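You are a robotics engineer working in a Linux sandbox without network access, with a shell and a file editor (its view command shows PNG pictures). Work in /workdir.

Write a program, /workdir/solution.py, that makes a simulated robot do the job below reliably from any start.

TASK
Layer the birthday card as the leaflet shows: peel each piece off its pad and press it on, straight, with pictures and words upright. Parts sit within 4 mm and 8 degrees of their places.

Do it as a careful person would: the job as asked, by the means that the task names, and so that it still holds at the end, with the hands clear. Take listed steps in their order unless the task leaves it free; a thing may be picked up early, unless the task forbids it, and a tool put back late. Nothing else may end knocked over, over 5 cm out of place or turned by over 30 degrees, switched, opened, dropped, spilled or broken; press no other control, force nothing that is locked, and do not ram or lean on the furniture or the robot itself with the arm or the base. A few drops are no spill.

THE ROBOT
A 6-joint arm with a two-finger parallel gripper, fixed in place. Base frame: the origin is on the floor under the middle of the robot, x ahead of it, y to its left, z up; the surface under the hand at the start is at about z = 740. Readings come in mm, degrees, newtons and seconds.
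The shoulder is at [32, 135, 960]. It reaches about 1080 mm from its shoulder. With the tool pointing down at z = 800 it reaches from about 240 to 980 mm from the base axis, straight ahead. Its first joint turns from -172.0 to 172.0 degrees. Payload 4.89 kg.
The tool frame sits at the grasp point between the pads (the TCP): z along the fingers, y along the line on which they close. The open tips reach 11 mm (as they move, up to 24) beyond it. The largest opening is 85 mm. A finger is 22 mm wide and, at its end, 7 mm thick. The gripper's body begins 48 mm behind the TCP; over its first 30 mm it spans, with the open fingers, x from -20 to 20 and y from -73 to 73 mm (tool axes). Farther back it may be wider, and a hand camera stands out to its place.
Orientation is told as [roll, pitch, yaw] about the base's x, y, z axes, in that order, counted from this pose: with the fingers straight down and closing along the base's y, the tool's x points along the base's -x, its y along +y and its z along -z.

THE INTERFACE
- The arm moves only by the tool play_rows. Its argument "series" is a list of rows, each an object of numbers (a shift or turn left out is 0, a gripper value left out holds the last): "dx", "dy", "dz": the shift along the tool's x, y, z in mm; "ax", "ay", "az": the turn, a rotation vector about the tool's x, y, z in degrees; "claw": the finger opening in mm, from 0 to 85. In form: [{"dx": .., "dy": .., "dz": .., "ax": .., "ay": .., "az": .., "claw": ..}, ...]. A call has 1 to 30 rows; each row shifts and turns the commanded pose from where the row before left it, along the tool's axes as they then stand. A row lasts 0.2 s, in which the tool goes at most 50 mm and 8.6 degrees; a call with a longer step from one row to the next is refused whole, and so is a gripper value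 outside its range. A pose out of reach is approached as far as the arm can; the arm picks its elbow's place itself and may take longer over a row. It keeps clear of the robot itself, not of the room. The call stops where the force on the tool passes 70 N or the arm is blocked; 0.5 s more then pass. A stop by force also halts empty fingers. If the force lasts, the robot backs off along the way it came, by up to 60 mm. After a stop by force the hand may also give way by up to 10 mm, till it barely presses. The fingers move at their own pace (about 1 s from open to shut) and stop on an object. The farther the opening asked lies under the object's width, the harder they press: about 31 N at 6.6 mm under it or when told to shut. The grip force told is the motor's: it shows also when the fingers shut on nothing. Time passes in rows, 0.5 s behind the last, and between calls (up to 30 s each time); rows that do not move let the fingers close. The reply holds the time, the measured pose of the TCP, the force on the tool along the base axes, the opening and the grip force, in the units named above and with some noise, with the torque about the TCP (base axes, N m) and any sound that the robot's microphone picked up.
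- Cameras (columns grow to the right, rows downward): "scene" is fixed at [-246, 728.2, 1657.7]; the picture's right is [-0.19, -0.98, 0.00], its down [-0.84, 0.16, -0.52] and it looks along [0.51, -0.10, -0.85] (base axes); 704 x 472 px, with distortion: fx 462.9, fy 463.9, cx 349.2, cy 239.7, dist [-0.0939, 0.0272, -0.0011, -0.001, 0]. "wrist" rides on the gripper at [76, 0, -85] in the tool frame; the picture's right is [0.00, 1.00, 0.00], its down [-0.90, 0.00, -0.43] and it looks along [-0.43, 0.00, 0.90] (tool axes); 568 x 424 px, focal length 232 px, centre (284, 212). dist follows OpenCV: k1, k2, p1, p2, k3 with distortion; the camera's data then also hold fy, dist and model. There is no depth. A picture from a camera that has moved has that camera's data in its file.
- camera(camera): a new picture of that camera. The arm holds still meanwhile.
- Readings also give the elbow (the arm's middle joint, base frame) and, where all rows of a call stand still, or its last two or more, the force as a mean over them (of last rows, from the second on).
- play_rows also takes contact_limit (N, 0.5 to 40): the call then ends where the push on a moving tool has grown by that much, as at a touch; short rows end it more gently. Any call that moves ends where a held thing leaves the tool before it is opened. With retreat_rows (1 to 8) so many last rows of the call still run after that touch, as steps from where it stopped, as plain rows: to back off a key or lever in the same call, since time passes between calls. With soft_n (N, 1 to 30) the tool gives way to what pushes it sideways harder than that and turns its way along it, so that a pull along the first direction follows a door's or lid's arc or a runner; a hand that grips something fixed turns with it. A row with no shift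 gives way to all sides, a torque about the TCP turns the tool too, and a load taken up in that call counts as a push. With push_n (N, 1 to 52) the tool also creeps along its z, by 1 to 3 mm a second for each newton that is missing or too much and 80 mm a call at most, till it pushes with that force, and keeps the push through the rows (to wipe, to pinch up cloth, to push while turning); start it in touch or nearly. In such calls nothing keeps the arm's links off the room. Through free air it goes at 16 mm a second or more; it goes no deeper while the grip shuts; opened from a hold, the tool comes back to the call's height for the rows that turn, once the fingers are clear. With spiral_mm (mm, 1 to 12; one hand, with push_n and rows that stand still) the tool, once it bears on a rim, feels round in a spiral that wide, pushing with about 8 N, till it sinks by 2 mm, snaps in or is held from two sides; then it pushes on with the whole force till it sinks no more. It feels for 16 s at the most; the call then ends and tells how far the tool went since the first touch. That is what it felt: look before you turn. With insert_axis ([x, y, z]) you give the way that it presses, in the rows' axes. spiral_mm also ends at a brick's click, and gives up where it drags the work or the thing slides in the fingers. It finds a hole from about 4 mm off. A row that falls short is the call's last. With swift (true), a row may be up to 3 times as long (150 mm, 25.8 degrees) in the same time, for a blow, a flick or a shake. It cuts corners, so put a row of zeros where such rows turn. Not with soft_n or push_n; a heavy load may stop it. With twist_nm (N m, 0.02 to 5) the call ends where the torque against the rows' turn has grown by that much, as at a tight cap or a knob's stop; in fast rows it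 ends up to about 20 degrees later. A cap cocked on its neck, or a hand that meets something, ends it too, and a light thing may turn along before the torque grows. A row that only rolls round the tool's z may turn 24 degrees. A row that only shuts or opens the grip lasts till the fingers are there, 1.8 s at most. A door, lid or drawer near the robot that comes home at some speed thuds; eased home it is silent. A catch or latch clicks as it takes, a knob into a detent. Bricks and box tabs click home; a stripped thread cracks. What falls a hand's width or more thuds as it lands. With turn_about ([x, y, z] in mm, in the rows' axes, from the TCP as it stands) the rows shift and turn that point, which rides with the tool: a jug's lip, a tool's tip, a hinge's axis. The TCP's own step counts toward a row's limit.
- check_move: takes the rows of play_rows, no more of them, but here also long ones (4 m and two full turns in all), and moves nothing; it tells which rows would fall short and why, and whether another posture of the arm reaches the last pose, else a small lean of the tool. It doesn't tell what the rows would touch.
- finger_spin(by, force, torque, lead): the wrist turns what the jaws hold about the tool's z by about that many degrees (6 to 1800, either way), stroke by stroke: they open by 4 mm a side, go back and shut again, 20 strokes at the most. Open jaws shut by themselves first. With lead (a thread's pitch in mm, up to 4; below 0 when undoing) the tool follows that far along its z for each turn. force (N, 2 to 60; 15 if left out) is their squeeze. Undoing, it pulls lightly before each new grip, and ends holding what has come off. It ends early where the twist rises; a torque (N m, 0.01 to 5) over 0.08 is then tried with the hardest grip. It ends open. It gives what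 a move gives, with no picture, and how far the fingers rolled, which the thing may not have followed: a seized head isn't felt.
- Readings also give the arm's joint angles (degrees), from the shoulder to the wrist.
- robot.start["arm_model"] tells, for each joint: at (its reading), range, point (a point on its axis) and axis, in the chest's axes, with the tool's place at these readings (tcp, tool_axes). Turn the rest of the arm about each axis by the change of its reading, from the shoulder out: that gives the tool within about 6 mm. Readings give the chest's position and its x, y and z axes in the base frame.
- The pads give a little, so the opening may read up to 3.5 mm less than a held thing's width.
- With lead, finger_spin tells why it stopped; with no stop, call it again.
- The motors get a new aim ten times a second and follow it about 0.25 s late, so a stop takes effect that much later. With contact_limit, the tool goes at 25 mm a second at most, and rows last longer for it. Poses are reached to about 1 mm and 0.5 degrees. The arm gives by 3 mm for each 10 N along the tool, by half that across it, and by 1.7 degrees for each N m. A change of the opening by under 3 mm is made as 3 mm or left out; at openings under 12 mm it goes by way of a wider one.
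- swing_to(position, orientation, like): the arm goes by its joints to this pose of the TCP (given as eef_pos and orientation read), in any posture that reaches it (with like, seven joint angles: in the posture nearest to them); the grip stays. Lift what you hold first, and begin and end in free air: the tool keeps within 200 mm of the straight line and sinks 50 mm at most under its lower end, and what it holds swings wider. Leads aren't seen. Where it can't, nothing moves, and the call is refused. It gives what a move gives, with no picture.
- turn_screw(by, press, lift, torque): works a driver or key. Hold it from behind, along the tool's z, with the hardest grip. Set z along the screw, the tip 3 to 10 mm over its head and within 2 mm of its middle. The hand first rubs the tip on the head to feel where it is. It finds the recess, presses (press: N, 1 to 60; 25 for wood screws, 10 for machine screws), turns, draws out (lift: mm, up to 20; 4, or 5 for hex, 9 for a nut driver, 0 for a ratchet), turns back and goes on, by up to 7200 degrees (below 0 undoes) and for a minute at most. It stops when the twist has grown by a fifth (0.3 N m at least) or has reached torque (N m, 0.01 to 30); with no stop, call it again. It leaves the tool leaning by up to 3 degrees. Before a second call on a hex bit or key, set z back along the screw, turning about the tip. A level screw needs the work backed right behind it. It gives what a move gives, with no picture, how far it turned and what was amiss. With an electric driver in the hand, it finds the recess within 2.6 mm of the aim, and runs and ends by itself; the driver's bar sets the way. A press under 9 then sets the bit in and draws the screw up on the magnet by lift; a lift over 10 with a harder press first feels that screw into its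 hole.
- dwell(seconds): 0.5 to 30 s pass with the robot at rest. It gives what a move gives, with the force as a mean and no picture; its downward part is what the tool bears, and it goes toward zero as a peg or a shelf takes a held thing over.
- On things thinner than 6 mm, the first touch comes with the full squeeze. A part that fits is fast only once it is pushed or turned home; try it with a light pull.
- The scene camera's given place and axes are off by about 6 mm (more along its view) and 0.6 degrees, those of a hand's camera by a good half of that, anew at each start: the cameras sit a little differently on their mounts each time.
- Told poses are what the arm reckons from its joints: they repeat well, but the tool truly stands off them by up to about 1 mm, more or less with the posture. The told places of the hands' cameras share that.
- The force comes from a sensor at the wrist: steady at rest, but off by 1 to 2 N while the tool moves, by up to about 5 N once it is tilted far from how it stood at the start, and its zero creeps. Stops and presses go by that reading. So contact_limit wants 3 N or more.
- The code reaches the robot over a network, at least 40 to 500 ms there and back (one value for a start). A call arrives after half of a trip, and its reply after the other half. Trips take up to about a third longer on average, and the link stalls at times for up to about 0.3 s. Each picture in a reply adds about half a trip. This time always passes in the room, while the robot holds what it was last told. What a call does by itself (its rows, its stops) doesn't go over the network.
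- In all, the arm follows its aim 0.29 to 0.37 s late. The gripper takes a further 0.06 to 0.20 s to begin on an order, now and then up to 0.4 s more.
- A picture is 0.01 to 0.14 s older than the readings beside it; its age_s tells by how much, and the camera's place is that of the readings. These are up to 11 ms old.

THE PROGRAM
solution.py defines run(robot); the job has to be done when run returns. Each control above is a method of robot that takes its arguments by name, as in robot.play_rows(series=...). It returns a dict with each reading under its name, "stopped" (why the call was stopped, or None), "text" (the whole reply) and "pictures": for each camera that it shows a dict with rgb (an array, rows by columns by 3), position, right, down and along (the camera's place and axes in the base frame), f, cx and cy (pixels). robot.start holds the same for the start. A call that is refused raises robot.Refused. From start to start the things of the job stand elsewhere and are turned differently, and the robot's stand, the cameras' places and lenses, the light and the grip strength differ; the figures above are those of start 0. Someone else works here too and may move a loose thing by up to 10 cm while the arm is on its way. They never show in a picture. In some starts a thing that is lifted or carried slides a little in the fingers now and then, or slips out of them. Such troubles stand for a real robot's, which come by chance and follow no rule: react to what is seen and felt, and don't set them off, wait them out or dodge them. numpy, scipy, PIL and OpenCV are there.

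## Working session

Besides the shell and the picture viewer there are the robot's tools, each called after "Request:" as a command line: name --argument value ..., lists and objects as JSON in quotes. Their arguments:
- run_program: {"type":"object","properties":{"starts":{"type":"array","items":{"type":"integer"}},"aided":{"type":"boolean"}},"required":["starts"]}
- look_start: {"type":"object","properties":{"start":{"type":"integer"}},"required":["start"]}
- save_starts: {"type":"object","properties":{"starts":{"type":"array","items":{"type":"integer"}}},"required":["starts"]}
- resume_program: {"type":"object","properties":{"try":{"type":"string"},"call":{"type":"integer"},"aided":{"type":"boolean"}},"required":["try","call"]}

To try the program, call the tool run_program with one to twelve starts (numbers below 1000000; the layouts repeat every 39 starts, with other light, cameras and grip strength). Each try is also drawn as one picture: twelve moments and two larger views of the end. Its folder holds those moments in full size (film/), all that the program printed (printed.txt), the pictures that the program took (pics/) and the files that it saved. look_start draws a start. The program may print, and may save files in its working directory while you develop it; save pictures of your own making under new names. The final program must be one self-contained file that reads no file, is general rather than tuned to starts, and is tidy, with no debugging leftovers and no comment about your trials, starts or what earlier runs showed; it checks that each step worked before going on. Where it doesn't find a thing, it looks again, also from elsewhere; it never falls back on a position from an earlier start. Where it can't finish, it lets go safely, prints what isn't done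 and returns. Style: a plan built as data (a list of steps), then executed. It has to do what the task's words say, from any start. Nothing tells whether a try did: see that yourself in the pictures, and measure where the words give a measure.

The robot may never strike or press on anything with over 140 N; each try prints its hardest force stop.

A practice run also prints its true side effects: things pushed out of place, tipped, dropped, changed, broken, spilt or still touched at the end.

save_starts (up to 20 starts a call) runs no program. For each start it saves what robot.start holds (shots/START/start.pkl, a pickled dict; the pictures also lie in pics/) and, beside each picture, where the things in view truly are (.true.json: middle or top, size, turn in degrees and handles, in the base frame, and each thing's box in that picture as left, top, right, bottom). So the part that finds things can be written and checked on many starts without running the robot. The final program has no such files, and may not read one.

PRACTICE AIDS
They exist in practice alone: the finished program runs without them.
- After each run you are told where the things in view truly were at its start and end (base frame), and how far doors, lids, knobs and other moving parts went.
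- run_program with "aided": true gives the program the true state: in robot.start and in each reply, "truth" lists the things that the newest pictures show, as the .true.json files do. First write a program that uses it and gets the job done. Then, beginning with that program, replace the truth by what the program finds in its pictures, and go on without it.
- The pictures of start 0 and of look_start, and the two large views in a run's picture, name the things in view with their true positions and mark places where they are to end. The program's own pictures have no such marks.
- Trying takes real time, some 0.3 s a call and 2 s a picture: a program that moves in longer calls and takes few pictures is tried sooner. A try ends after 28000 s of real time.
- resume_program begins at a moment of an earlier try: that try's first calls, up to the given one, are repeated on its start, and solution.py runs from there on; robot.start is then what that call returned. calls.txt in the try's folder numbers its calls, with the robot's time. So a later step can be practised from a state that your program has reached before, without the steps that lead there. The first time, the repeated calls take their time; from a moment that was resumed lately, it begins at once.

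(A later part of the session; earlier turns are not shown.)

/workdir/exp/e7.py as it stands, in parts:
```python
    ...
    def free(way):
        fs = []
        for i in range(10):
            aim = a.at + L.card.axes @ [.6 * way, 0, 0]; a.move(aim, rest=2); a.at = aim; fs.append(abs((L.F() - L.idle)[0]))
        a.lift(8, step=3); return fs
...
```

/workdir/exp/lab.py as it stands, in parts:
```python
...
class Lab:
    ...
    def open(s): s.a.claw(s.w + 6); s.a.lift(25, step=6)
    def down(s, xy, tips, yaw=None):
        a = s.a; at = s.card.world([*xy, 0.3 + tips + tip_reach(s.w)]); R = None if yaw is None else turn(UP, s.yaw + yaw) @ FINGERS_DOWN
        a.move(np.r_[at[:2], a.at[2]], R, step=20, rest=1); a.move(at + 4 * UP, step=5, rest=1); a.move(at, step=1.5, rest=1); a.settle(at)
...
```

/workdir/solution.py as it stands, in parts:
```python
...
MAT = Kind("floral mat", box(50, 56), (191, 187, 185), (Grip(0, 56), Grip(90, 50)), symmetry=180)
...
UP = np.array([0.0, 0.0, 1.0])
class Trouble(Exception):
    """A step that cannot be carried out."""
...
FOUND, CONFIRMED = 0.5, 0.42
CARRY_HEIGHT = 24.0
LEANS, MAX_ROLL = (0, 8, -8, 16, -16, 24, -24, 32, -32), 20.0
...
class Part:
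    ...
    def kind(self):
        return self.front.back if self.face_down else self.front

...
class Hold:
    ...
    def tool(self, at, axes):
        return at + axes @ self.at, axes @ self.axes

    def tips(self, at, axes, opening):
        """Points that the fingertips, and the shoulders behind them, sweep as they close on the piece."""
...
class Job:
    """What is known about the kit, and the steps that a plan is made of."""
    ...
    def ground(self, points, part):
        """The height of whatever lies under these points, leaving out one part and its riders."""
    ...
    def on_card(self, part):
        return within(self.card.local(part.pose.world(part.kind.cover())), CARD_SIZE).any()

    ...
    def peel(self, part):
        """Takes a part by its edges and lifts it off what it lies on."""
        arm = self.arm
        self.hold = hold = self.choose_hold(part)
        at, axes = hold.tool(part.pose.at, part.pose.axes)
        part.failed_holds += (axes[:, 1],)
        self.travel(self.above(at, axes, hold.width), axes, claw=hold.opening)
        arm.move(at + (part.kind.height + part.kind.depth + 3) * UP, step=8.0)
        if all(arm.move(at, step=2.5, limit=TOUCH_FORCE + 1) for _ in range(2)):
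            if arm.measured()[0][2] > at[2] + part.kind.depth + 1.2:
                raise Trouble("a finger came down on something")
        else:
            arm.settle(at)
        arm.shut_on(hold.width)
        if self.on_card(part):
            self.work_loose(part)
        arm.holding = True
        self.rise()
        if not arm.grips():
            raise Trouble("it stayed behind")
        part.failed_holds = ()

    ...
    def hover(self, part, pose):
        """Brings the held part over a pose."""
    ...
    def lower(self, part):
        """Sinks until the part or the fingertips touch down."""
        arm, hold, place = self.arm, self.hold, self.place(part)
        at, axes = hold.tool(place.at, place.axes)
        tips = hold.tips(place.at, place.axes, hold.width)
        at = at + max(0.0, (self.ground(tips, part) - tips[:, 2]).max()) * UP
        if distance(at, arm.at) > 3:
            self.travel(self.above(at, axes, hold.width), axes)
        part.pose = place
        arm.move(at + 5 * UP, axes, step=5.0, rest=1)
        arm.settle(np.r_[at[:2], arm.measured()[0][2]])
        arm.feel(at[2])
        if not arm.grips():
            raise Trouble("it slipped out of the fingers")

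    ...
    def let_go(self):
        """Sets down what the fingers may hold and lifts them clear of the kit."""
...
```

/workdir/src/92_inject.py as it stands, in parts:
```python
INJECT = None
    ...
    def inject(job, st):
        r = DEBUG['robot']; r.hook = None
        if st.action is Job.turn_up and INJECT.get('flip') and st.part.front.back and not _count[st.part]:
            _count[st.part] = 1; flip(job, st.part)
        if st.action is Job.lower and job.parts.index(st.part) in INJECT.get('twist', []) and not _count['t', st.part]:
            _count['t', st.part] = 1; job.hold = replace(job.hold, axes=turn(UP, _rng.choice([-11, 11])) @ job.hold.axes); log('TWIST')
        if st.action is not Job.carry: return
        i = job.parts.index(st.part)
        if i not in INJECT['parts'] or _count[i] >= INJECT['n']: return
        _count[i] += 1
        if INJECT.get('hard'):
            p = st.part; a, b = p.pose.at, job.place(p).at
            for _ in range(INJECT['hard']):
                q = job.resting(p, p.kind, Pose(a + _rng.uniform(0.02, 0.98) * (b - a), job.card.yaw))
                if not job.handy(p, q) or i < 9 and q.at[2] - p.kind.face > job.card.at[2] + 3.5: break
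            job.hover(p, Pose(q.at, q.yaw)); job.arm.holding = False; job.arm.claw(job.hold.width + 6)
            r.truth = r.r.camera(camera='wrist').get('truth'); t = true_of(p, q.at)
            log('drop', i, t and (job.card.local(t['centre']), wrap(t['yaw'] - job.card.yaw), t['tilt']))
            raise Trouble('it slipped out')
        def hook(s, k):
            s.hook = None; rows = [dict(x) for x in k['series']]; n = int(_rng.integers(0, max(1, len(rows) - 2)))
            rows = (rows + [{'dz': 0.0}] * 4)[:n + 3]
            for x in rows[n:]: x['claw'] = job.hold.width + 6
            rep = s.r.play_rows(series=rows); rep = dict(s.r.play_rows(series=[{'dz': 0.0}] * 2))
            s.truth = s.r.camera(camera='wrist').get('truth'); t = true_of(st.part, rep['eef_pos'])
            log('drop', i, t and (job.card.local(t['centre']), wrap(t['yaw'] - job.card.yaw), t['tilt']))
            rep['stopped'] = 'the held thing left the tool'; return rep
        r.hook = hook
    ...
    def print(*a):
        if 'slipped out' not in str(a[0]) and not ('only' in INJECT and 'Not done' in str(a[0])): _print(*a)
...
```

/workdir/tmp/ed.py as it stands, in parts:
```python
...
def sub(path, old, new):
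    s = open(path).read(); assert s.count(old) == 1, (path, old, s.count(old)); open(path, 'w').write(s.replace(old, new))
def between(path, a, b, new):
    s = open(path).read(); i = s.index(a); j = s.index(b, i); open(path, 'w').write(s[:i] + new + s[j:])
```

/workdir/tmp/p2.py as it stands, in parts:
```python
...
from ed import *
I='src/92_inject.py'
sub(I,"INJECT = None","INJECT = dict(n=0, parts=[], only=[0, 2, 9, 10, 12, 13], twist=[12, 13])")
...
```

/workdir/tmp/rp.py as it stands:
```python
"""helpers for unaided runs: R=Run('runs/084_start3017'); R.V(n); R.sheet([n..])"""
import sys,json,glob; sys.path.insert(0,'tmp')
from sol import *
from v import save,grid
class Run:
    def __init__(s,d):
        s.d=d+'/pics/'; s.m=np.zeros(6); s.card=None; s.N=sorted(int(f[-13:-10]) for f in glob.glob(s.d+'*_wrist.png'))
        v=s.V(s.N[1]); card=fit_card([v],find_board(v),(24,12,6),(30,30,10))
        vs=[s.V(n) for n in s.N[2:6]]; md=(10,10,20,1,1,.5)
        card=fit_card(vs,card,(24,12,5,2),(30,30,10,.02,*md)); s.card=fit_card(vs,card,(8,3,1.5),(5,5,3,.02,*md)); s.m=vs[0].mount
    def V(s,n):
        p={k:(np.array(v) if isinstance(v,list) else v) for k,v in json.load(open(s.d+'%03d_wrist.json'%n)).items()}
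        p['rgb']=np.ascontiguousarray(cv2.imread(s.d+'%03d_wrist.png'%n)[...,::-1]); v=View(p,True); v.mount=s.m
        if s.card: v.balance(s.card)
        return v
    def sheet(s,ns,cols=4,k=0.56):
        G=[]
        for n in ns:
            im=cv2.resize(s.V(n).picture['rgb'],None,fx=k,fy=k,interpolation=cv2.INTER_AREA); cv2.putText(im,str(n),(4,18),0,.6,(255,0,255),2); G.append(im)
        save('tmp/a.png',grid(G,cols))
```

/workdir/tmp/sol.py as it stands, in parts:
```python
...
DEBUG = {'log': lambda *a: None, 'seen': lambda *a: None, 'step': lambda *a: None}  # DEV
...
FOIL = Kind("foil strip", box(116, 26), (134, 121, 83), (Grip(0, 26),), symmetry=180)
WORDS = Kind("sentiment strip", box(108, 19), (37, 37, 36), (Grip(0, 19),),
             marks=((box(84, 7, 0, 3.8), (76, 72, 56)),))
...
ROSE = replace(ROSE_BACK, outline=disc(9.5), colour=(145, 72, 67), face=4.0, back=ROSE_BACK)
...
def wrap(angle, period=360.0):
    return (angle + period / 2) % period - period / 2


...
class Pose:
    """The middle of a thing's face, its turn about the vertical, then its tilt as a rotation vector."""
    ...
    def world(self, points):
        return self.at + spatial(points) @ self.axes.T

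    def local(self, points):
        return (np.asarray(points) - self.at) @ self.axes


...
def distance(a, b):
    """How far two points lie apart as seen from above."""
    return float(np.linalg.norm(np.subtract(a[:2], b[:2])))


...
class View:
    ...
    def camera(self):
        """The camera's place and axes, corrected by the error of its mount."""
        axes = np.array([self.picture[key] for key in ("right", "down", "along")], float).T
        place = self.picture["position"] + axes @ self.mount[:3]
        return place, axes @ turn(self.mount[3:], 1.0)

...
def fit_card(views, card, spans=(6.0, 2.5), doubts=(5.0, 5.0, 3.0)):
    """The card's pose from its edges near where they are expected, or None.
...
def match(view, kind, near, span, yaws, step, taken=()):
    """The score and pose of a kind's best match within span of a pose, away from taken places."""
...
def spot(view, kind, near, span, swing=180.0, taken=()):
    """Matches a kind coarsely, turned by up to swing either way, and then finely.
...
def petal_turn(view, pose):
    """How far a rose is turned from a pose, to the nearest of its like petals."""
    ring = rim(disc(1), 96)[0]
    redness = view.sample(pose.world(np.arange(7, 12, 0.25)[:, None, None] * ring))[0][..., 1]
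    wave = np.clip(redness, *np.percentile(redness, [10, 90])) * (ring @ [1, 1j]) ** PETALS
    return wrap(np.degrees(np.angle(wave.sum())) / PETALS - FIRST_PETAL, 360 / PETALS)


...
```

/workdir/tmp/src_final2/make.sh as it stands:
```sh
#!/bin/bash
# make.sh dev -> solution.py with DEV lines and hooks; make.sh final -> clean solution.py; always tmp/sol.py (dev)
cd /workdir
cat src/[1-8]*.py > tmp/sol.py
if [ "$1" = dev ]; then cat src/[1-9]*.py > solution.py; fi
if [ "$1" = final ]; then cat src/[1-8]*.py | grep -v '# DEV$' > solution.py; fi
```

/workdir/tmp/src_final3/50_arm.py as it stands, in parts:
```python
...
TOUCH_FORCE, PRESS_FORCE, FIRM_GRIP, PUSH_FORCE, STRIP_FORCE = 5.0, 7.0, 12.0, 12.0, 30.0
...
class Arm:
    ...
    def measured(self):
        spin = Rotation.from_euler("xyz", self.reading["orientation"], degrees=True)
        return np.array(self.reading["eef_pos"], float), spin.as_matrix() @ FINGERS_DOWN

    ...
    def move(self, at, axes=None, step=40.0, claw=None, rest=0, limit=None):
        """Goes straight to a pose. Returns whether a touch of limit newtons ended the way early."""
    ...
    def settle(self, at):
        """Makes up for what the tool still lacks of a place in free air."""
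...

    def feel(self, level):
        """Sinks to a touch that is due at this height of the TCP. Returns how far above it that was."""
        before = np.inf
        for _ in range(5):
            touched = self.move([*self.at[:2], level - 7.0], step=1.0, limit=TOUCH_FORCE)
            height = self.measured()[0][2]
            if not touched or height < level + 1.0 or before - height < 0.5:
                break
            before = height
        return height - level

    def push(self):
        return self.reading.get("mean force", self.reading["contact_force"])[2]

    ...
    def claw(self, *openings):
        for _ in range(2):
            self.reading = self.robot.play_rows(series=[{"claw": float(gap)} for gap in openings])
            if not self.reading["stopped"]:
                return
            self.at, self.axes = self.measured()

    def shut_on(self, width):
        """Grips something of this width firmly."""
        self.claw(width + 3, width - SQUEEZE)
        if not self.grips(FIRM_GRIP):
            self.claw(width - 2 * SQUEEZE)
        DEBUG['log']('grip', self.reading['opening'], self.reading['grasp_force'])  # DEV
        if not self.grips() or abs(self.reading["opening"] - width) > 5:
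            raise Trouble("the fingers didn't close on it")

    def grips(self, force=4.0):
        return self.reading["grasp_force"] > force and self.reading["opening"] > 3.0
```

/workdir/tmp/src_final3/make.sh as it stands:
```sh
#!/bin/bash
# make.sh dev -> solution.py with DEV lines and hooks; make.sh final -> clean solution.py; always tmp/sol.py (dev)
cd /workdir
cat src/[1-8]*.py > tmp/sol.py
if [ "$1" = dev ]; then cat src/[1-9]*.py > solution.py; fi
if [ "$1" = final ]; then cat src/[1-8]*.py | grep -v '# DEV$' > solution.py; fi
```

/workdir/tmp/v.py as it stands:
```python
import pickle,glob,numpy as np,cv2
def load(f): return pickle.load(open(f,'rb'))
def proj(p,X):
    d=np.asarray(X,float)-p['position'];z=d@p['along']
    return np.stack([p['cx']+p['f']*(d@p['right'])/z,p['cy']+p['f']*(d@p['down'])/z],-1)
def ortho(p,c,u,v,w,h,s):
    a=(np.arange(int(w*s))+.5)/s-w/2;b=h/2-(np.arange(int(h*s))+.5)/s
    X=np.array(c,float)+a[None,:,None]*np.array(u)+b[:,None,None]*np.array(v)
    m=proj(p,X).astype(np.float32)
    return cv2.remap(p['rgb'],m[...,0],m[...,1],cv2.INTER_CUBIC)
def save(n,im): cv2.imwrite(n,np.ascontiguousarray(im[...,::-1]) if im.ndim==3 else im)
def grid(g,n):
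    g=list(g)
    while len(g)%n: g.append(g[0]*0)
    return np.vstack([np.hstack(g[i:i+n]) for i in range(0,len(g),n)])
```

View /workdir/tmp/a.png

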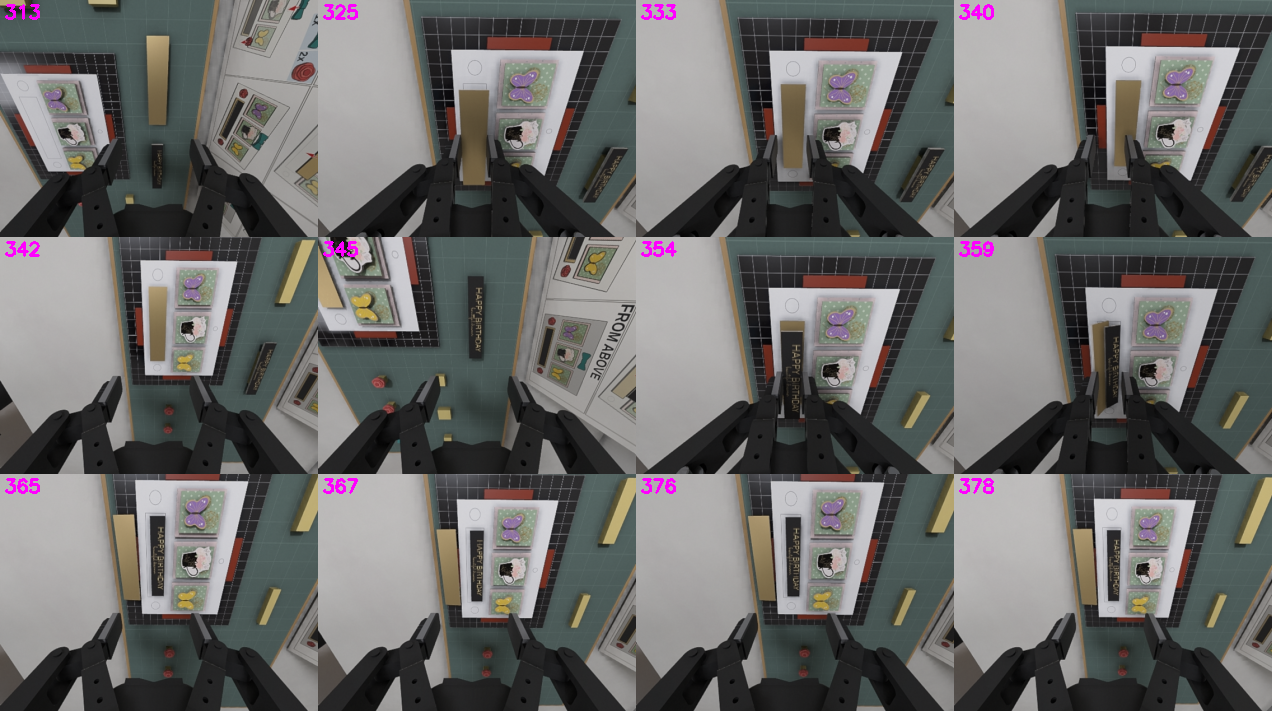

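```bash
cd /workdir && python3 -c "
import sys;sys.path.insert(0,'tmp')
from rp import *
R=Run('runs/084_start3017')
save('tmp/a.png',np.hstack([cv2.resize(R.V(n).picture['rgb'][120:340,200:380],None,fx=2.3,fy=2.3,interpolation=cv2.INTER_CUBIC) for n in (333,354,359)]))
for n,k,z in ((325,FOIL,30),(333,FOIL,4),(340,FOIL,4),(342,FOIL,4),(354,WORDS,30),(359,WORDS,8),(359,WORDS,4),(365,WORDS,4)):
    v=R.V(n);c=fit_card([v],R.card);v.last_row=420;v.gain*=.85;s,p=spot(v,k,Pose(c.world([0,-41,z]),c.yaw),(20,20),25);print(n,k.name,round(s,2),c.local(p.at).round(1),round(p.yaw-c.yaw,1),'cam',c.local(v.camera()[0]).round(1))
"; sed -n 284,302p runs/084_start3017/calls.txt
```

```text
325 foil strip 0.88 [  1.  -41.5  30. ] 0.0 cam [-81.5 -39.2 140.2]
333 foil strip 0.95 [ -1.  -40.5   4. ] 0.0 cam [-83.4 -40.1 139. ]
340 foil strip 0.79 [ -1.  -40.5   4. ] 0.0 cam [-78.5 -56.8 139.5]
342 foil strip 0.97 [ -0.5 -40.5   4. ] 0.0 cam [-47.2 -39.4 207.2]
354 sentiment strip 0.59 [  0.  -40.5  30. ] 0.0 cam [-82.9 -38.9 140.9]
359 sentiment strip 0.52 [ -0.5 -39.    8. ] 0.0 cam [-82.6 -38.1 140. ]
359 sentiment strip 0.54 [  0.5 -38.5   4. ] 0.0 cam [-82.6 -38.1 140. ]
365 sentiment strip 0.74 [  0.  -37.5   4. ] 0.5 cam [-35.1 -36.7 185. ]
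284 369.6 s play_rows
285 371.5 s play_rows
286 374.5 s play_rows
287 374.6 s camera
288 376.5 s play_rows
289 377.5 s play_rows
290 378.5 s play_rows
291 379.6 s play_rows
292 382.1 s play_rows
293 383.7 s play_rows
294 385.6 s play_rows
295 385.6 s camera
296 386.9 s play_rows
297 389.0 s play_rows
298 391.5 s play_rows
299 393.7 s play_rows
300 395.6 s play_rows
301 395.6 s camera
302 397.1 s play_rows
```

View /workdir/tmp/a.png

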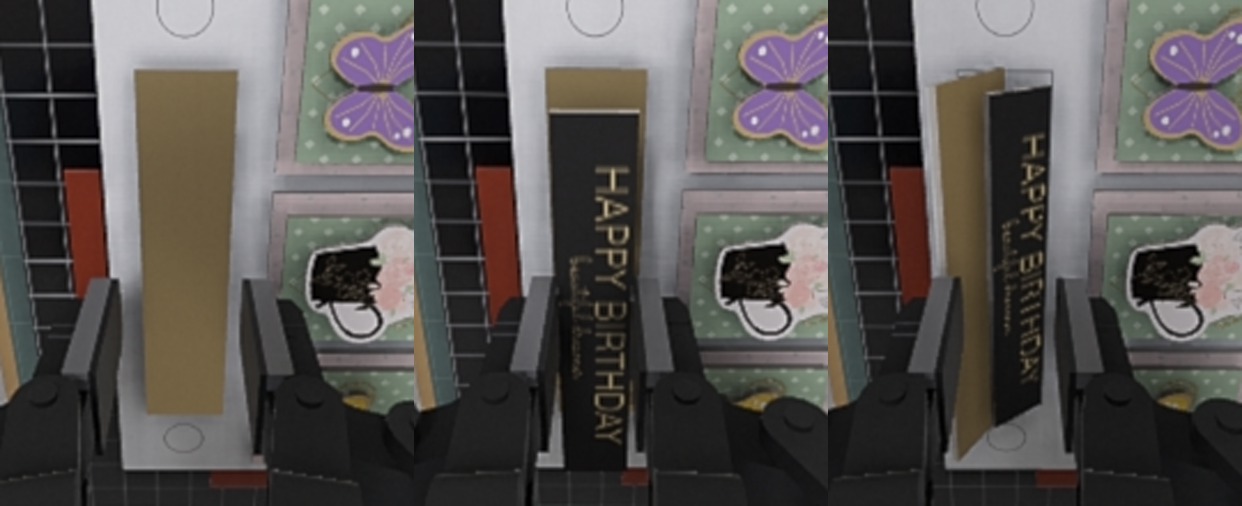

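```bash
cd /workdir && python3 -c "
import sys;sys.path.insert(0,'tmp')
from rp import *
R=Run('runs/084_start3016')
for n,k,z in zip(R.N[55:59]+R.N[60:64],[FOIL]*4+[WORDS]*4,(30,4,4,4,30,8,8,8)):
    v=R.V(n);c=fit_card([v],R.card);v.last_row=420;v.gain*=.85;s,p=spot(v,k,Pose(c.world([0,-41,z]),c.yaw),(20,20),25);print(n,k.name,round(s,2),c.local(p.at).round(1),round(p.yaw-c.yaw,1),'cam',R.card.local(v.camera()[0]).round(1),'card',R.card.local(c.at).round(1))
"; python3 - <<'E'
import glob,re,numpy as np,collections
L=collections.defaultdict(list)
for f in glob.glob('runs/07[13]_*/log.txt')+glob.glob('runs/060_*/log.txt'):
    i=None
    for l in open(f):
        m=re.match(r'-- lower_(\d+)',l)
        if m:i=int(m[1])
        m=re.match(r'lower \[(.*)\]',l)
        if m:L[i].append([float(x) for x in m[1].split()])
for i in sorted(L):
    a=np.array(L[i]);print(i,len(a),'xy rms',np.sqrt((a[:,:2]**2).sum(1).mean()).round(2),'z',a[:,2].mean().round(2),a[:,2].std().round(2),a[:,2].min(),a[:,2].max())
E
```

```text
303 foil strip 0.91 [  1.  -40.5  30. ] 0.0 cam [-73.4 -40.  129. ] card [-0.3  0.5  0. ]
309 foil strip 1.01 [  1.  -41.5   4. ] 0.0 cam [-73.2 -40.7 128.7] card [-0.6  0.9  0. ]
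315 foil strip 0.84 [  0.5 -41.5   4. ] 0.0 cam [-68.4 -59.7 128.1] card [-0.  0.  0.]
317 foil strip 0.97 [  0.5 -41.5   4. ] 0.0 cam [-38.  -40.8 196. ] card [ 0.2 -0.   0. ]
330 sentiment strip 0.62 [  0.5 -42.   30. ] 0.0 cam [-73.9 -41.6 129.3] card [-0.2  0.2  0. ]
338 sentiment strip 0.73 [ -0. -42.   8.] 0.0 cam [-74.  -40.2 129. ] card [-0.2  1.1  0. ]
345 sentiment strip 0.53 [  2.5 -39.5   8. ] 0.0 cam [-69.3 -59.7 128.5] card [-0.2  0.7  0. ]
354 sentiment strip 0.67 [  2. -39.   8.] 0.0 cam [-67.1 -58.  128.4] card [ 0.2 -0.6  0. ]
0 17 xy rms 0.59 z 0.09 0.21 -0.31 0.49
1 17 xy rms 0.5 z 0.12 0.14 -0.11 0.39
2 17 xy rms 0.5 z 0.12 0.18 -0.21 0.59
3 17 xy rms 0.54 z 0.04 0.16 -0.2 0.3
4 17 xy rms 0.58 z -0.05 0.16 -0.34 0.3
5 17 xy rms 0.52 z -0.19 0.3 -0.7 0.3
6 18 xy rms 0.58 z 0.03 0.11 -0.18 0.22
7 17 xy rms 0.42 z 0.15 0.15 -0.1 0.4
8 17 xy rms 0.61 z 0.04 0.15 -0.18 0.42
9 17 xy rms 0.52 z 0.03 0.14 -0.28 0.32
10 17 xy rms 0.45 z -0.06 0.15 -0.31 0.19
11 17 xy rms 0.54 z 0.23 0.6 -0.2 2.4
12 16 xy rms 0.45 z 0.02 0.12 -0.09 0.31
13 17 xy rms 0.39 z 0.2 0.81 -0.19 3.4
```

```bash
cd /workdir && grep -c "def approach" src/50_arm.py; cat > tmp/p3.py <<'E'
import sys; sys.path.insert(0,'tmp')
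from ed import *
sub(A,'''    def feel(self, level):''','''    def approach(self, at):
        """Sinks to a place that should be free. Returns how far above it something stopped the tool."""
        if not all(self.move(at, step=2.5, limit=TOUCH_FORCE + 1) for _ in range(2)):
            self.settle(at)
        return self.measured()[0][2] - at[2]

    def feel(self, level):''')
sub(A,'''    def shut_on(self, width):
        """Grips something of this width firmly."""
''','''    def shut_on(self, width, deeper=0.0):
        """Grips something of this width firmly. If nothing is there, it tries so much deeper."""
        opening = self.reading["opening"]
''')
sub(A,'''        if not self.grips() or abs(''','''        if deeper and not self.grips():
            self.claw(opening)
            self.approach(self.at - deeper * UP)
            self.shut_on(width)
        if not self.grips() or abs(''')
between(J,"        if all(arm.move(at, step=2.5, limit=TOUCH_FORCE + 1)","        if self.on_card(part):\n            self.work_loose",'''        if arm.approach(at) > part.kind.depth + 1.2:
            raise Trouble("a finger came down on something")
        arm.shut_on(hold.width, deeper=MAT.height)
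''')
sub(J,'"""Sinks until the part or the fingertips touch down."""','"""Sinks until the part touches down or the fingertips are just clear of the layer below."""')
sub(J,"at = at + max(0.0, (self.ground(tips, part) - tips[:, 2]).max()) * UP","at = at + max(0.0, (self.ground(tips, part) + TIP_GAP - tips[:, 2]).max()) * UP")
sub(J,'''        arm.move(at + 5 * UP, axes, step=5.0, rest=1)
        arm.settle(np.r_[at[:2], arm.measured()[0][2]])
        arm.feel(at[2])
        DEBUG['log']('lower', arm.measured()[0] - at)''','''        arm.move(at + 5 * UP, axes, step=5.0, rest=1)
        arm.approach(at)
        DEBUG['log']('lower', arm.measured()[0] - at, arm.push())''')
sub(J,"CARRY_HEIGHT = 24.0","CARRY_HEIGHT, TIP_GAP = 24.0, 1.2")
I='src/92_inject.py'
sub(I,"        if st.action is not Job.carry: return\n","""        if st.action is Job.locate and job.parts.index(st.part) in INJECT.get('steal', {}) and not _count['s', st.part]:
            _count['s', st.part] = 1; k, xy = INJECT['steal'][job.parts.index(st.part)]; p = job.parts[k]; keep = p.pose
            job.peel(p); job.hover(p, Pose(job.card.world(xy), job.card.yaw)); job.let_go(); p.pose = keep; log('STEAL', k)
        if st.action is not Job.carry: return
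""")
E
python3 tmp/p3.py && src/make.sh dev && python3 -c "import ast;ast.parse(open('solution.py').read())"
```

```text
0
```

Request:
run_program --starts '[3017,3016,3019,3003]' --aided true

```text
start 3017: the program ran to its end; ended at 591 s after 449 calls; force stops 0; side effects: none; picture: runs/085_start3017/film.png
truly, at the start (base frame, mm): floral mat middle [145.0, 788.0, 766.0], turned -45.0 degrees; dandelion tile middle [216.0, 859.0, 766.0], turned -45.0 degrees; floral mat middle [87.0, 846.0, 766.0], turned -45.0 degrees; dandelion tile middle [158.0, 917.0, 766.0], turned -45.0 degrees; floral mat middle [29.0, 904.0, 766.0], turned -45.0 degrees; dandelion tile middle [100.0, 975.0, 766.0], turned -45.0 degrees; mug topper middle [519.0, 555.0, 766.0], turned -45.0 degrees; purple butterfly topper middle [463.0, 612.0, 766.0], turned -45.0 degrees; yellow butterfly topper middle [576.0, 499.0, 766.0], turned -45.0 degrees; champagne foil strip middle [329.0, 831.0, 766.0], turned -45.0 degrees; sentiment strip middle [435.0, 725.0, 766.0], turned -45.0 degrees; paper rose middle [392.0, 541.0, 769.0], turned -45.0 degrees; paper rose middle [435.0, 499.0, 769.0], turned -45.0 degrees; resin bow middle [491.0, 442.0, 768.0], turned -45.0 degrees
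truly, at the end (base frame, mm): floral mat middle [327.0, 644.0, 763.0], turned -45.0 degrees; dandelion tile middle [327.0, 644.0, 767.0], turned -45.0 degrees; floral mat middle [288.0, 683.0, 763.0], turned -45.0 degrees; dandelion tile middle [287.0, 683.0, 767.0], turned -45.0 degrees; floral mat middle [248.0, 723.0, 763.0], turned -45.0 degrees; dandelion tile middle [248.0, 723.0, 767.0], turned -45.0 degrees; mug topper middle [287.0, 684.0, 771.0], turned -46.0 degrees; purple butterfly topper middle [243.0, 719.0, 771.0], turned -44.0 degrees; yellow butterfly topper middle [323.0, 639.0, 771.0], turned -45.0 degrees; champagne foil strip middle [249.0, 647.0, 763.0], turned -45.0 degrees; sentiment strip middle [250.0, 646.0, 767.0], turned -45.0 degrees; paper rose middle [199.0, 697.0, 765.0], turned -47.0 degrees; paper rose middle [302.0, 594.0, 765.0], turned -47.0 degrees; resin bow middle [315.0, 714.0, 765.0], turned -45.0 degrees; penciled card blank middle [279.0, 675.0, 760.0], turned -45.0 degrees; card making board middle [318.0, 714.0, 752.0], turned -45.0 degrees
carry failed on the rose for (73, -41): it slid in the fingers
The card is finished.
end END worst [2.4 2.0] card tilt 0 []

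start 3016: the program ran to its end; ended at 623 s after 417 calls; force stops 0; side effects: none; picture: runs/085_start3016/film.png
truly, at the start (base frame, mm): floral mat middle [145.0, 718.0, 766.0], turned -45.0 degrees; dandelion tile middle [216.0, 788.0, 766.0], turned -45.0 degrees; floral mat middle [87.0, 776.0, 766.0], turned -45.0 degrees; dandelion tile middle [158.0, 846.0, 766.0], turned -45.0 degrees; floral mat middle [29.0, 834.0, 766.0], turned -45.0 degrees; dandelion tile middle [100.0, 904.0, 766.0], turned -45.0 degrees; mug topper middle [519.0, 484.0, 766.0], turned -45.0 degrees; purple butterfly topper middle [463.0, 541.0, 766.0], turned -45.0 degrees; yellow butterfly topper middle [576.0, 428.0, 766.0], turned -45.0 degrees; champagne foil strip middle [329.0, 760.0, 766.0], turned -45.0 degrees; sentiment strip middle [435.0, 654.0, 766.0], turned -45.0 degrees; paper rose middle [392.0, 470.0, 769.0], turned -45.0 degrees; paper rose middle [435.0, 428.0, 769.0], turned -45.0 degrees; resin bow middle [491.0, 371.0, 768.0], turned -45.0 degrees
truly, at the end (base frame, mm): floral mat middle [327.0, 573.0, 763.0], turned -45.0 degrees; dandelion tile middle [328.0, 573.0, 767.0], turned -45.0 degrees; floral mat middle [287.0, 613.0, 763.0], turned -45.0 degrees; dandelion tile middle [287.0, 612.0, 767.0], turned -45.0 degrees; floral mat middle [248.0, 653.0, 763.0], turned -44.0 degrees; dandelion tile middle [248.0, 653.0, 767.0], turned -45.0 degrees; mug topper middle [288.0, 613.0, 771.0], turned -46.0 degrees; purple butterfly topper middle [243.0, 650.0, 771.0], turned -45.0 degrees; yellow butterfly topper middle [323.0, 569.0, 771.0], turned -45.0 degrees; champagne foil strip middle [251.0, 575.0, 763.0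], turned -45.0 degrees; sentiment strip middle [249.0, 575.0, 767.0], turned -45.0 degrees; paper rose middle [199.0, 627.0, 765.0], turned -46.0 degrees; paper rose middle [302.0, 523.0, 765.0], turned -46.0 degrees; resin bow middle [316.0, 642.0, 765.0], turned -45.0 degrees; penciled card blank middle [280.0, 605.0, 760.0], turned -45.0 degrees; card making board middle [318.0, 643.0, 752.0], turned -45.0 degrees
The card is finished.
end END worst [2.2 1.0] card tilt 0 []

start 3019: the program ran to its end; ended at 710 s after 486 calls; force stops 0; side effects: none; picture: runs/085_start3019/film.png
truly, at the start (base frame, mm): floral mat middle [560.0, 505.0, 766.0], turned -90.0 degrees; dandelion tile middle [660.0, 505.0, 766.0], turned -90.0 degrees; floral mat middle [560.0, 587.0, 766.0], turned -90.0 degrees; dandelion tile middle [660.0, 587.0, 766.0], turned -90.0 degrees; floral mat middle [560.0, 669.0, 766.0], turned -90.0 degrees; dandelion tile middle [660.0, 669.0, 766.0], turned -90.0 degrees; mug topper middle [660.0, 75.0, 766.0], turned -90.0 degrees; purple butterfly topper middle [660.0, 155.0, 766.0], turned -90.0 degrees; yellow butterfly topper middle [660.0, -5.0, 766.0], turned -90.0 degrees; champagne foil strip middle [720.0, 405.0, 766.0], turned -90.0 degrees; sentiment strip middle [720.0, 255.0, 766.0], turned -90.0 degrees; paper rose middle [560.0, 155.0, 769.0], turned -90.0 degrees; paper rose middle [560.0, 95.0, 769.0], turned -90.0 degrees; resin bow middle [560.0, 15.0, 768.0], turned -90.0 degrees
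truly, at the end (base frame, mm): floral mat middle [589.0, 274.0, 763.0], turned -90.0 degrees; dandelion tile middle [589.0, 274.0, 767.0], turned -90.0 degrees; floral mat middle [588.0, 329.0, 763.0], turned -90.0 degrees; dandelion tile middle [588.0, 330.0, 767.0], turned -90.0 degrees; floral mat middle [588.0, 386.0, 763.0], turned -90.0 degrees; dandelion tile middle [588.0, 387.0, 767.0], turned -90.0 degrees; mug topper middle [588.0, 331.0, 771.0], turned -92.0 degrees; purple butterfly topper middle [582.0, 386.0, 771.0], turned -92.0 degrees; yellow butterfly topper middle [582.0, 274.0, 771.0], turned -89.0 degrees; champagne foil strip middle [535.0, 330.0, 763.0], turned -90.0 degrees; sentiment strip middle [535.0, 330.0, 767.0], turned -90.0 degrees; paper rose middle [535.0, 402.0, 765.0], turned -91.0 degrees; paper rose middle [535.0, 257.0, 765.0], turned -91.0 degrees; resin bow middle [626.0, 329.0, 765.0], turned -92.0 degrees; penciled card blank middle [575.0, 330.0, 760.0], turned -90.0 degrees; card making board middle [630.0, 330.0, 752.0], turned -90.0 degrees
carry failed on the dandelion tile for (0, 12): it slipped out of the fingers
lower failed on the bow for (0, 52): it slipped out of the fingers
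The card is finished.
end END worst [2.0 2.0] card tilt 0 []

start 3003: the program ran to its end; ended at 594 s after 408 calls; force stops 0; side effects: none; picture: runs/085_start3003/film.png
truly, at the start (base frame, mm): floral mat middle [110.0, 753.0, 766.0], turned -45.0 degrees; dandelion tile middle [180.0, 824.0, 766.0], turned -45.0 degrees; floral mat middle [52.0, 811.0, 766.0], turned -45.0 degrees; dandelion tile middle [122.0, 882.0, 766.0], turned -45.0 degrees; floral mat middle [-6.0, 869.0, 766.0], turned -45.0 degrees; dandelion tile middle [64.0, 940.0, 766.0], turned -45.0 degrees; mug topper middle [484.0, 520.0, 766.0], turned -45.0 degrees; purple butterfly topper middle [428.0, 576.0, 766.0], turned -45.0 degrees; yellow butterfly topper middle [541.0, 463.0, 766.0], turned -45.0 degrees; champagne foil strip middle [293.0, 795.0, 766.0], turned -45.0 degrees; sentiment strip middle [400.0, 689.0, 766.0], turned -45.0 degrees; paper rose middle [357.0, 506.0, 769.0], turned -45.0 degrees; paper rose middle [400.0, 463.0, 769.0], turned -45.0 degrees; resin bow middle [456.0, 407.0, 768.0], turned -45.0 degrees
truly, at the end (base frame, mm): floral mat middle [293.0, 610.0, 763.0], turned -45.0 degrees; dandelion tile middle [293.0, 610.0, 767.0], turned -45.0 degrees; floral mat middle [253.0, 649.0, 763.0], turned -45.0 degrees; dandelion tile middle [254.0, 649.0, 767.0], turned -44.0 degrees; floral mat middle [214.0, 689.0, 763.0], turned -45.0 degrees; dandelion tile middle [214.0, 689.0, 767.0], turned -45.0 degrees; mug topper middle [252.0, 650.0, 771.0], turned -48.0 degrees; purple butterfly topper middle [209.0, 685.0, 771.0], turned -45.0 degrees; yellow butterfly topper middle [289.0, 605.0, 771.0], turned -45.0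 degrees; champagne foil strip middle [216.0, 612.0, 763.0], turned -44.0 degrees; sentiment strip middle [215.0, 611.0, 767.0], turned -45.0 degrees; paper rose middle [164.0, 663.0, 765.0], turned -45.0 degrees; paper rose middle [269.0, 559.0, 765.0], turned -45.0 degrees; resin bow middle [281.0, 678.0, 765.0], turned -45.0 degrees; penciled card blank middle [244.0, 640.0, 760.0], turned -45.0 degrees; card making board middle [283.0, 679.0, 752.0], turned -45.0 degrees
press_11 MOVED 2.2 0.59
The card is finished.
end END worst [2.4 3.0] card tilt 0 []
```

```bash
cd /workdir; cat > tmp/t_low.py <<'E'
import glob,re,numpy as np,collections,sys
for pat in sys.argv[1:]:
    L=[];E=collections.defaultdict(list)
    for f in glob.glob('runs/%s_*/log.txt'%pat):
        for l in open(f):
            m=re.match(r'-- (\w+)_(\d+)',l)
            if m:t,i=m[1],int(m[2])
            m=re.match(r'lower \[(.*)\] ?(.*)',l)
            if m:L.append([float(x) for x in m[1].split()]+[float(m[2] or 0)])
            m=re.match(r'check pic \d+ \S+ vs place \[(.*?)\] (\S+) vs truth \[(.*?)\] (\S+)',l)
            if m and t=='confirm':E[i].append([float(x) for x in (m[1]+' '+m[2]).split()])
    a=np.array(L);print(pat,len(a),'xy rms',np.sqrt((a[:,:2]**2).sum(1).mean()).round(2),'z',np.percentile(a[:,2],[0,10,50,90,100]).round(2),'F',np.percentile(a[:,3],[0,10,50,90,100]).round(1))
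    print(' seen err rms mm ',[float(np.sqrt((np.array(E[i])[:,:2]**2).sum(1).mean()).round(1)) for i in sorted(E)])
    print(' seen err rms deg',[float(np.sqrt((np.array(E[i])[:,3]**2).mean()).round(1)) for i in sorted(E)])
E
python3 tmp/t_low.py '07[13]' 085; grep -B3 "^fail" runs/085_*/log.txt | cut -c10-170; grep -A14 "lower_11" runs/085_start3003/log.txt | cut -c1-140
```

```text
07[13] 156 xy rms 0.51 z [-0.7  -0.2   0.02  0.3   3.4 ] F [0. 0. 0. 0. 0.]
 seen err rms mm  [1.0, 0.7, 0.9, 0.9, 1.0, 0.7, 1.0, 0.9, 0.7, 0.9, 1.2, 1.0, 1.1, 0.6]
 seen err rms deg [0.0, 0.0, 0.0, 0.0, 0.3, 0.0, 0.9, 0.5, 0.4, 0.0, 0.2, 0.4, 0.0, 0.0]
085 55 xy rms 0.4 z [-0.71 -0.4  -0.01  0.41  0.99] F [-0.5  0.1  0.6  1.2  1.5]
 seen err rms mm  [1.0, 0.8, 0.8, 1.1, 1.1, 0.9, 1.4, 0.9, 0.9, 1.2, 1.0, 1.4, 1.0, 1.1]
 seen err rms deg [0.0, 0.0, 0.0, 0.0, 0.4, 0.0, 1.2, 0.9, 0.7, 0.2, 0.0, 1.0, 1.5, 1.0]
start3017/log.txt-stop stopped in row 26: the force on the tool changed by as much  [435.6 499.3 787.2]
start3017/log.txt-stop stopped in row 4: the force on the tool changed by as much a [435.6 499.2 787.1]
start3017/log.txt-card [84 [33.0 51.0] [33.0 52.0]] [0.47 0.16 0.00]
start3017/log.txt:fail it slid in the fingers

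start3019/log.txt-grip 48.0 19.8
start3019/log.txt--- carry_4 the dandelion tile for (0, 12) 216.7 cpu 23.0
start3019/log.txt-stop stopped in row 7: the held thing left the tool; the commande [627.8 472.9 806.1]
start3019/log.txt:fail it slipped out of the fingers

start3019/log.txt-hand pic 69 0.78 vs place [-1.1 -4.2 23.4] 1.4 vs truth [-1.0 -3.1 5.8] 1.5 tilt 0
start3019/log.txt--- lower_11 the bow for (0, 52) 522.4 cpu 34.9
start3019/log.txt-stop stopped in row 5: the held thing left the tool; the commande [628.9 330.1 790.4]
start3019/log.txt:fail it slipped out of the fingers
-- lower_11 the bow for (0, 52) 466.6 cpu 31.7
lower [0.14 -0.15 -0.30] 0.60
-- release_11 the bow for (0, 52) 469.7 cpu 31.7
card [50 [50.0 0.00] [57.0 0.00]] [-0.05 0.00 0.00]
laid pic 66 0.85 vs place [-0.50 -0.50 0.00] 0.00 vs truth [-0.82 -1.3 0.66] -0.02 tilt 0
-- inspect_11 the bow for (0, 52) 472.8 cpu 31.8
-- press_11 the bow for (0, 52) 472.8 cpu 31.8
stop stopped in row 10: the force on the tool changed by as much  [295.4 688.3 791.4]
press -0.20 6.4 30.5
card [68 [32.0 36.0] [32.0 45.0]] [0.02 0.88 0.00]
pressed pic 67 0.59 vs place [-1.4 0.62 0.00] -1.5 vs truth [-1.8 0.70 0.66] -1.4 tilt 0
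MOVED 2.2 0.59
stop stopped in row 9: the force on the tool changed by as much a [296.5 690.2 791.5]
press -0.10 6.6 30.5
card [64 [31.0 33.0] [31.0 42.0]] [0.17 -0.10 0.00]
```

```bash
cd /workdir; grep -h -A2 "^-- carry_1[23]" runs/08[25]_*/log.txt | grep "^hand" | awk '{print $4,$7,$8,$10,"| err",$13,$14,$15,$16}' | paste - - ; python3 - <<'E'
import sys;sys.path.insert(0,'tmp')
from rp import *
for d in ('083_start3007','084_start3016','084_start3019'):
    R=Run('runs/'+d);out=[]
    for n in R.N[66:]:
        v=R.V(n);e=R.card.local(v.camera()[0])
        if e[2]>150 or abs(e[1]+41)>6: continue
        x=-73 if e[0]<-110 else 73
        if abs(e[0]+76-x)>12: continue
        v.last_row=420;v.gain*=.75
        r=[spot(v,ROSE,Pose(R.card.world([x,-41,z]),R.card.yaw),(20,20)) for z in (29,4)]
        s,p=min(r,key=lambda r:distance(r[1].at,R.card.world([x,-41])))
        out.append((n,round(s,2),R.card.local(p.at).round(1).tolist(),round(float(petal_turn(v,Pose(p.at,R.card.yaw))),1)))
    print(d,out)
E
```

```text
0.64 [-0.90 0.13 -0.48 | err [-1.4 -0.99 0.17] -0.47	0.64 [-0.35 -0.17 -0.83 | err [-1.3 -0.65 0.47] -0.84
0.68 [-0.70 -0.29 -0.28 | err [-0.88 -0.89 -0.23] -0.26	0.67 [-1.1 -1.0 0.24 | err [-1.6 -1.2 -0.53] 1.5
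0.69 [-1.5 -0.02 -0.13 | err [-0.13 -0.20 -0.13] -0.20	0.51 [14.5 -0.51 -21.1 | err [13.7 -0.79 -22.2] -10.3
0.69 [0.77 -0.84 -3.6 | err [1.8 -0.05 -0.23] -4.1	0.69 [-0.86 -0.95 -0.59 | err [-0.50 -0.70 -0.03] 0.16
0.70 [0.34 -0.95 -4.3 | err [1.7 -0.36 -0.23] -147.7	0.70 [0.25 -0.30 5.5 | err [-1.1 0.86 0.07] 5.4
0.73 [-1.9 0.66 0.96 | err [-1.6 0.64 -0.13] 2.2	0.71 [2.8 1.3 -24.2 | err [2.9 0.74 -2.6] -5.1
0.73 [0.27 1.3 -0.15 | err [-0.03 1.5 0.87] -0.13	0.74 [0.01 1.6 -0.56 | err [0.62 0.72 0.27] 0.34
0.65 [0.20 0.88 1.4 | err [-3.0 0.40 -0.53] 1.4	0.69 [0.01 1.4 2.9 | err [-2.5 1.5 -0.83] 3.1
0.69 [0.20 -0.76 -0.10 | err [-0.74 -0.47 0.77] -0.23	0.69 [1.9 -0.83 -0.19 | err [1.1 -0.42 0.57] -0.20
0.68 [-0.52 0.05 -1.5 | err [-2.2 0.84 -0.23] -0.58	0.69 [-1.5 -0.90 -10.2 | err [-1.8 0.81 -0.03] 0.82
0.69 [-1.0 0.31 1.8 | err [-2.2 0.51 0.27] 2.8	0.69 [-1.4 1.3 -0.39 | err [-2.7 1.00 0.87] 0.72
0.72 [-0.07 1.1 1.9 | err [-1.3 0.70 -0.33] 1.9	
083_start3007 [(404, 0.69, [-75.0, -39.5, 29.0], 1.9), (425, 0.67, [-75.0, -38.5, 29.0], -3.4), (431, 0.8, [-74.0, -41.0, 4.0], -2.0), (449, 0.69, [75.0, -41.0, 29.0], -1.9), (454, 0.81, [72.0, -40.5, 4.0], 0.3)]
084_start3016 [(400, 0.66, [-73.5, -41.5, 29.0], 1.6), (406, 0.83, [-73.0, -42.5, 4.0], -0.6), (424, 0.65, [71.5, -42.5, 29.0], -14.0), (441, 0.69, [73.5, -41.0, 29.0], -0.9), (450, 0.82, [73.0, -42.0, 4.0], -1.5)]
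084_start3019 [(406, 0.66, [-75.0, -38.5, 29.0], -2.2), (411, 0.86, [-74.0, -39.5, 4.0], -10.6), (480, 0.66, [-75.5, -41.5, 29.0], -0.4), (485, 0.86, [-74.0, -40.5, 4.0], -0.0), (531, 0.69, [71.5, -40.5, 29.0], -1.6), (539, 0.85, [71.0, -41.0, 4.0], -2.5)]
```

```bash
cd /workdir && python3 - <<'E'
import sys; sys.path.insert(0,'tmp')
from sol import *
from v import load,glob
R=[]
for fn in sorted(glob.glob('runs/0[4-8]*/*_carry_1[23].pkl')):
    d=load(fn)
    if not d['truth'] or 'last' not in d: continue
    l=d['last']
    if not 15<l['opening']<22: continue
    for t in d['truth']:
        if 'rose' in t['name'] and distance(t['centre'],l['eef_pos'])<10 and t['tilt']<10:
            R.append((round(float(wrap(t['yaw']-l['orientation'][2],180)),0),l['opening'],round(l['grasp_force'])))
R.sort(); z=[r for r in R if abs(r[0])<=1]
print(len(z),'near zero: opening',np.mean([r[1] for r in z]).round(2),np.std([r[1] for r in z]).round(2),'force',np.mean([r[2] for r in z]).round(1))
print([r for r in R if abs(r[0])>1])
E
python3 - <<'E'
import json,glob
f=glob.glob('/workdir/shots/0/**/*.true.json',recursive=True)[0]
d=json.load(open(f)); T=d if isinstance(d,list) else d.get('things',d)
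print([t for t in T if 'rose' in str(t)][0])
E
```

```text
81 near zero: opening 19.49 0.17 force 18.0
[(-37.0, 19.1, 18), (-22.0, 19.1, 18), (-19.0, 19.2, 20), (-15.0, 19.2, 18), (-12.0, 19.3, 19), (-11.0, 18.5, 17), (-11.0, 19.1, 17), (-11.0, 19.2, 18), (-9.0, 19.3, 19), (-4.0, 19.2, 18), (-3.0, 19.5, 18), (-3.0, 19.6, 17), (-2.0, 19.6, 20), (2.0, 19.7, 17), (4.0, 19.3, 17), (12.0, 19.1, 18), (76.0, 19.2, 17)]
{'name': 'paper rose', 'centre': [357.0, 506.0, 769.0], 'size': [20.0, 20.0, 9.0], 'yaw': -45.0, 'tilt': 0, 'foot_top_z': [764.0, 773.0], 'box': [511, 19, 533, 41]}
```

```bash
cd /workdir && sed -i '1s/.*/INJECT = dict(n=0, parts=[], only=[1, 4, 7, 9, 10], steal={10: (9, (0, -80)), 7: (4, (-135, 25))})/' src/92_inject.py && src/make.sh dev
```

```text
(no output)
```

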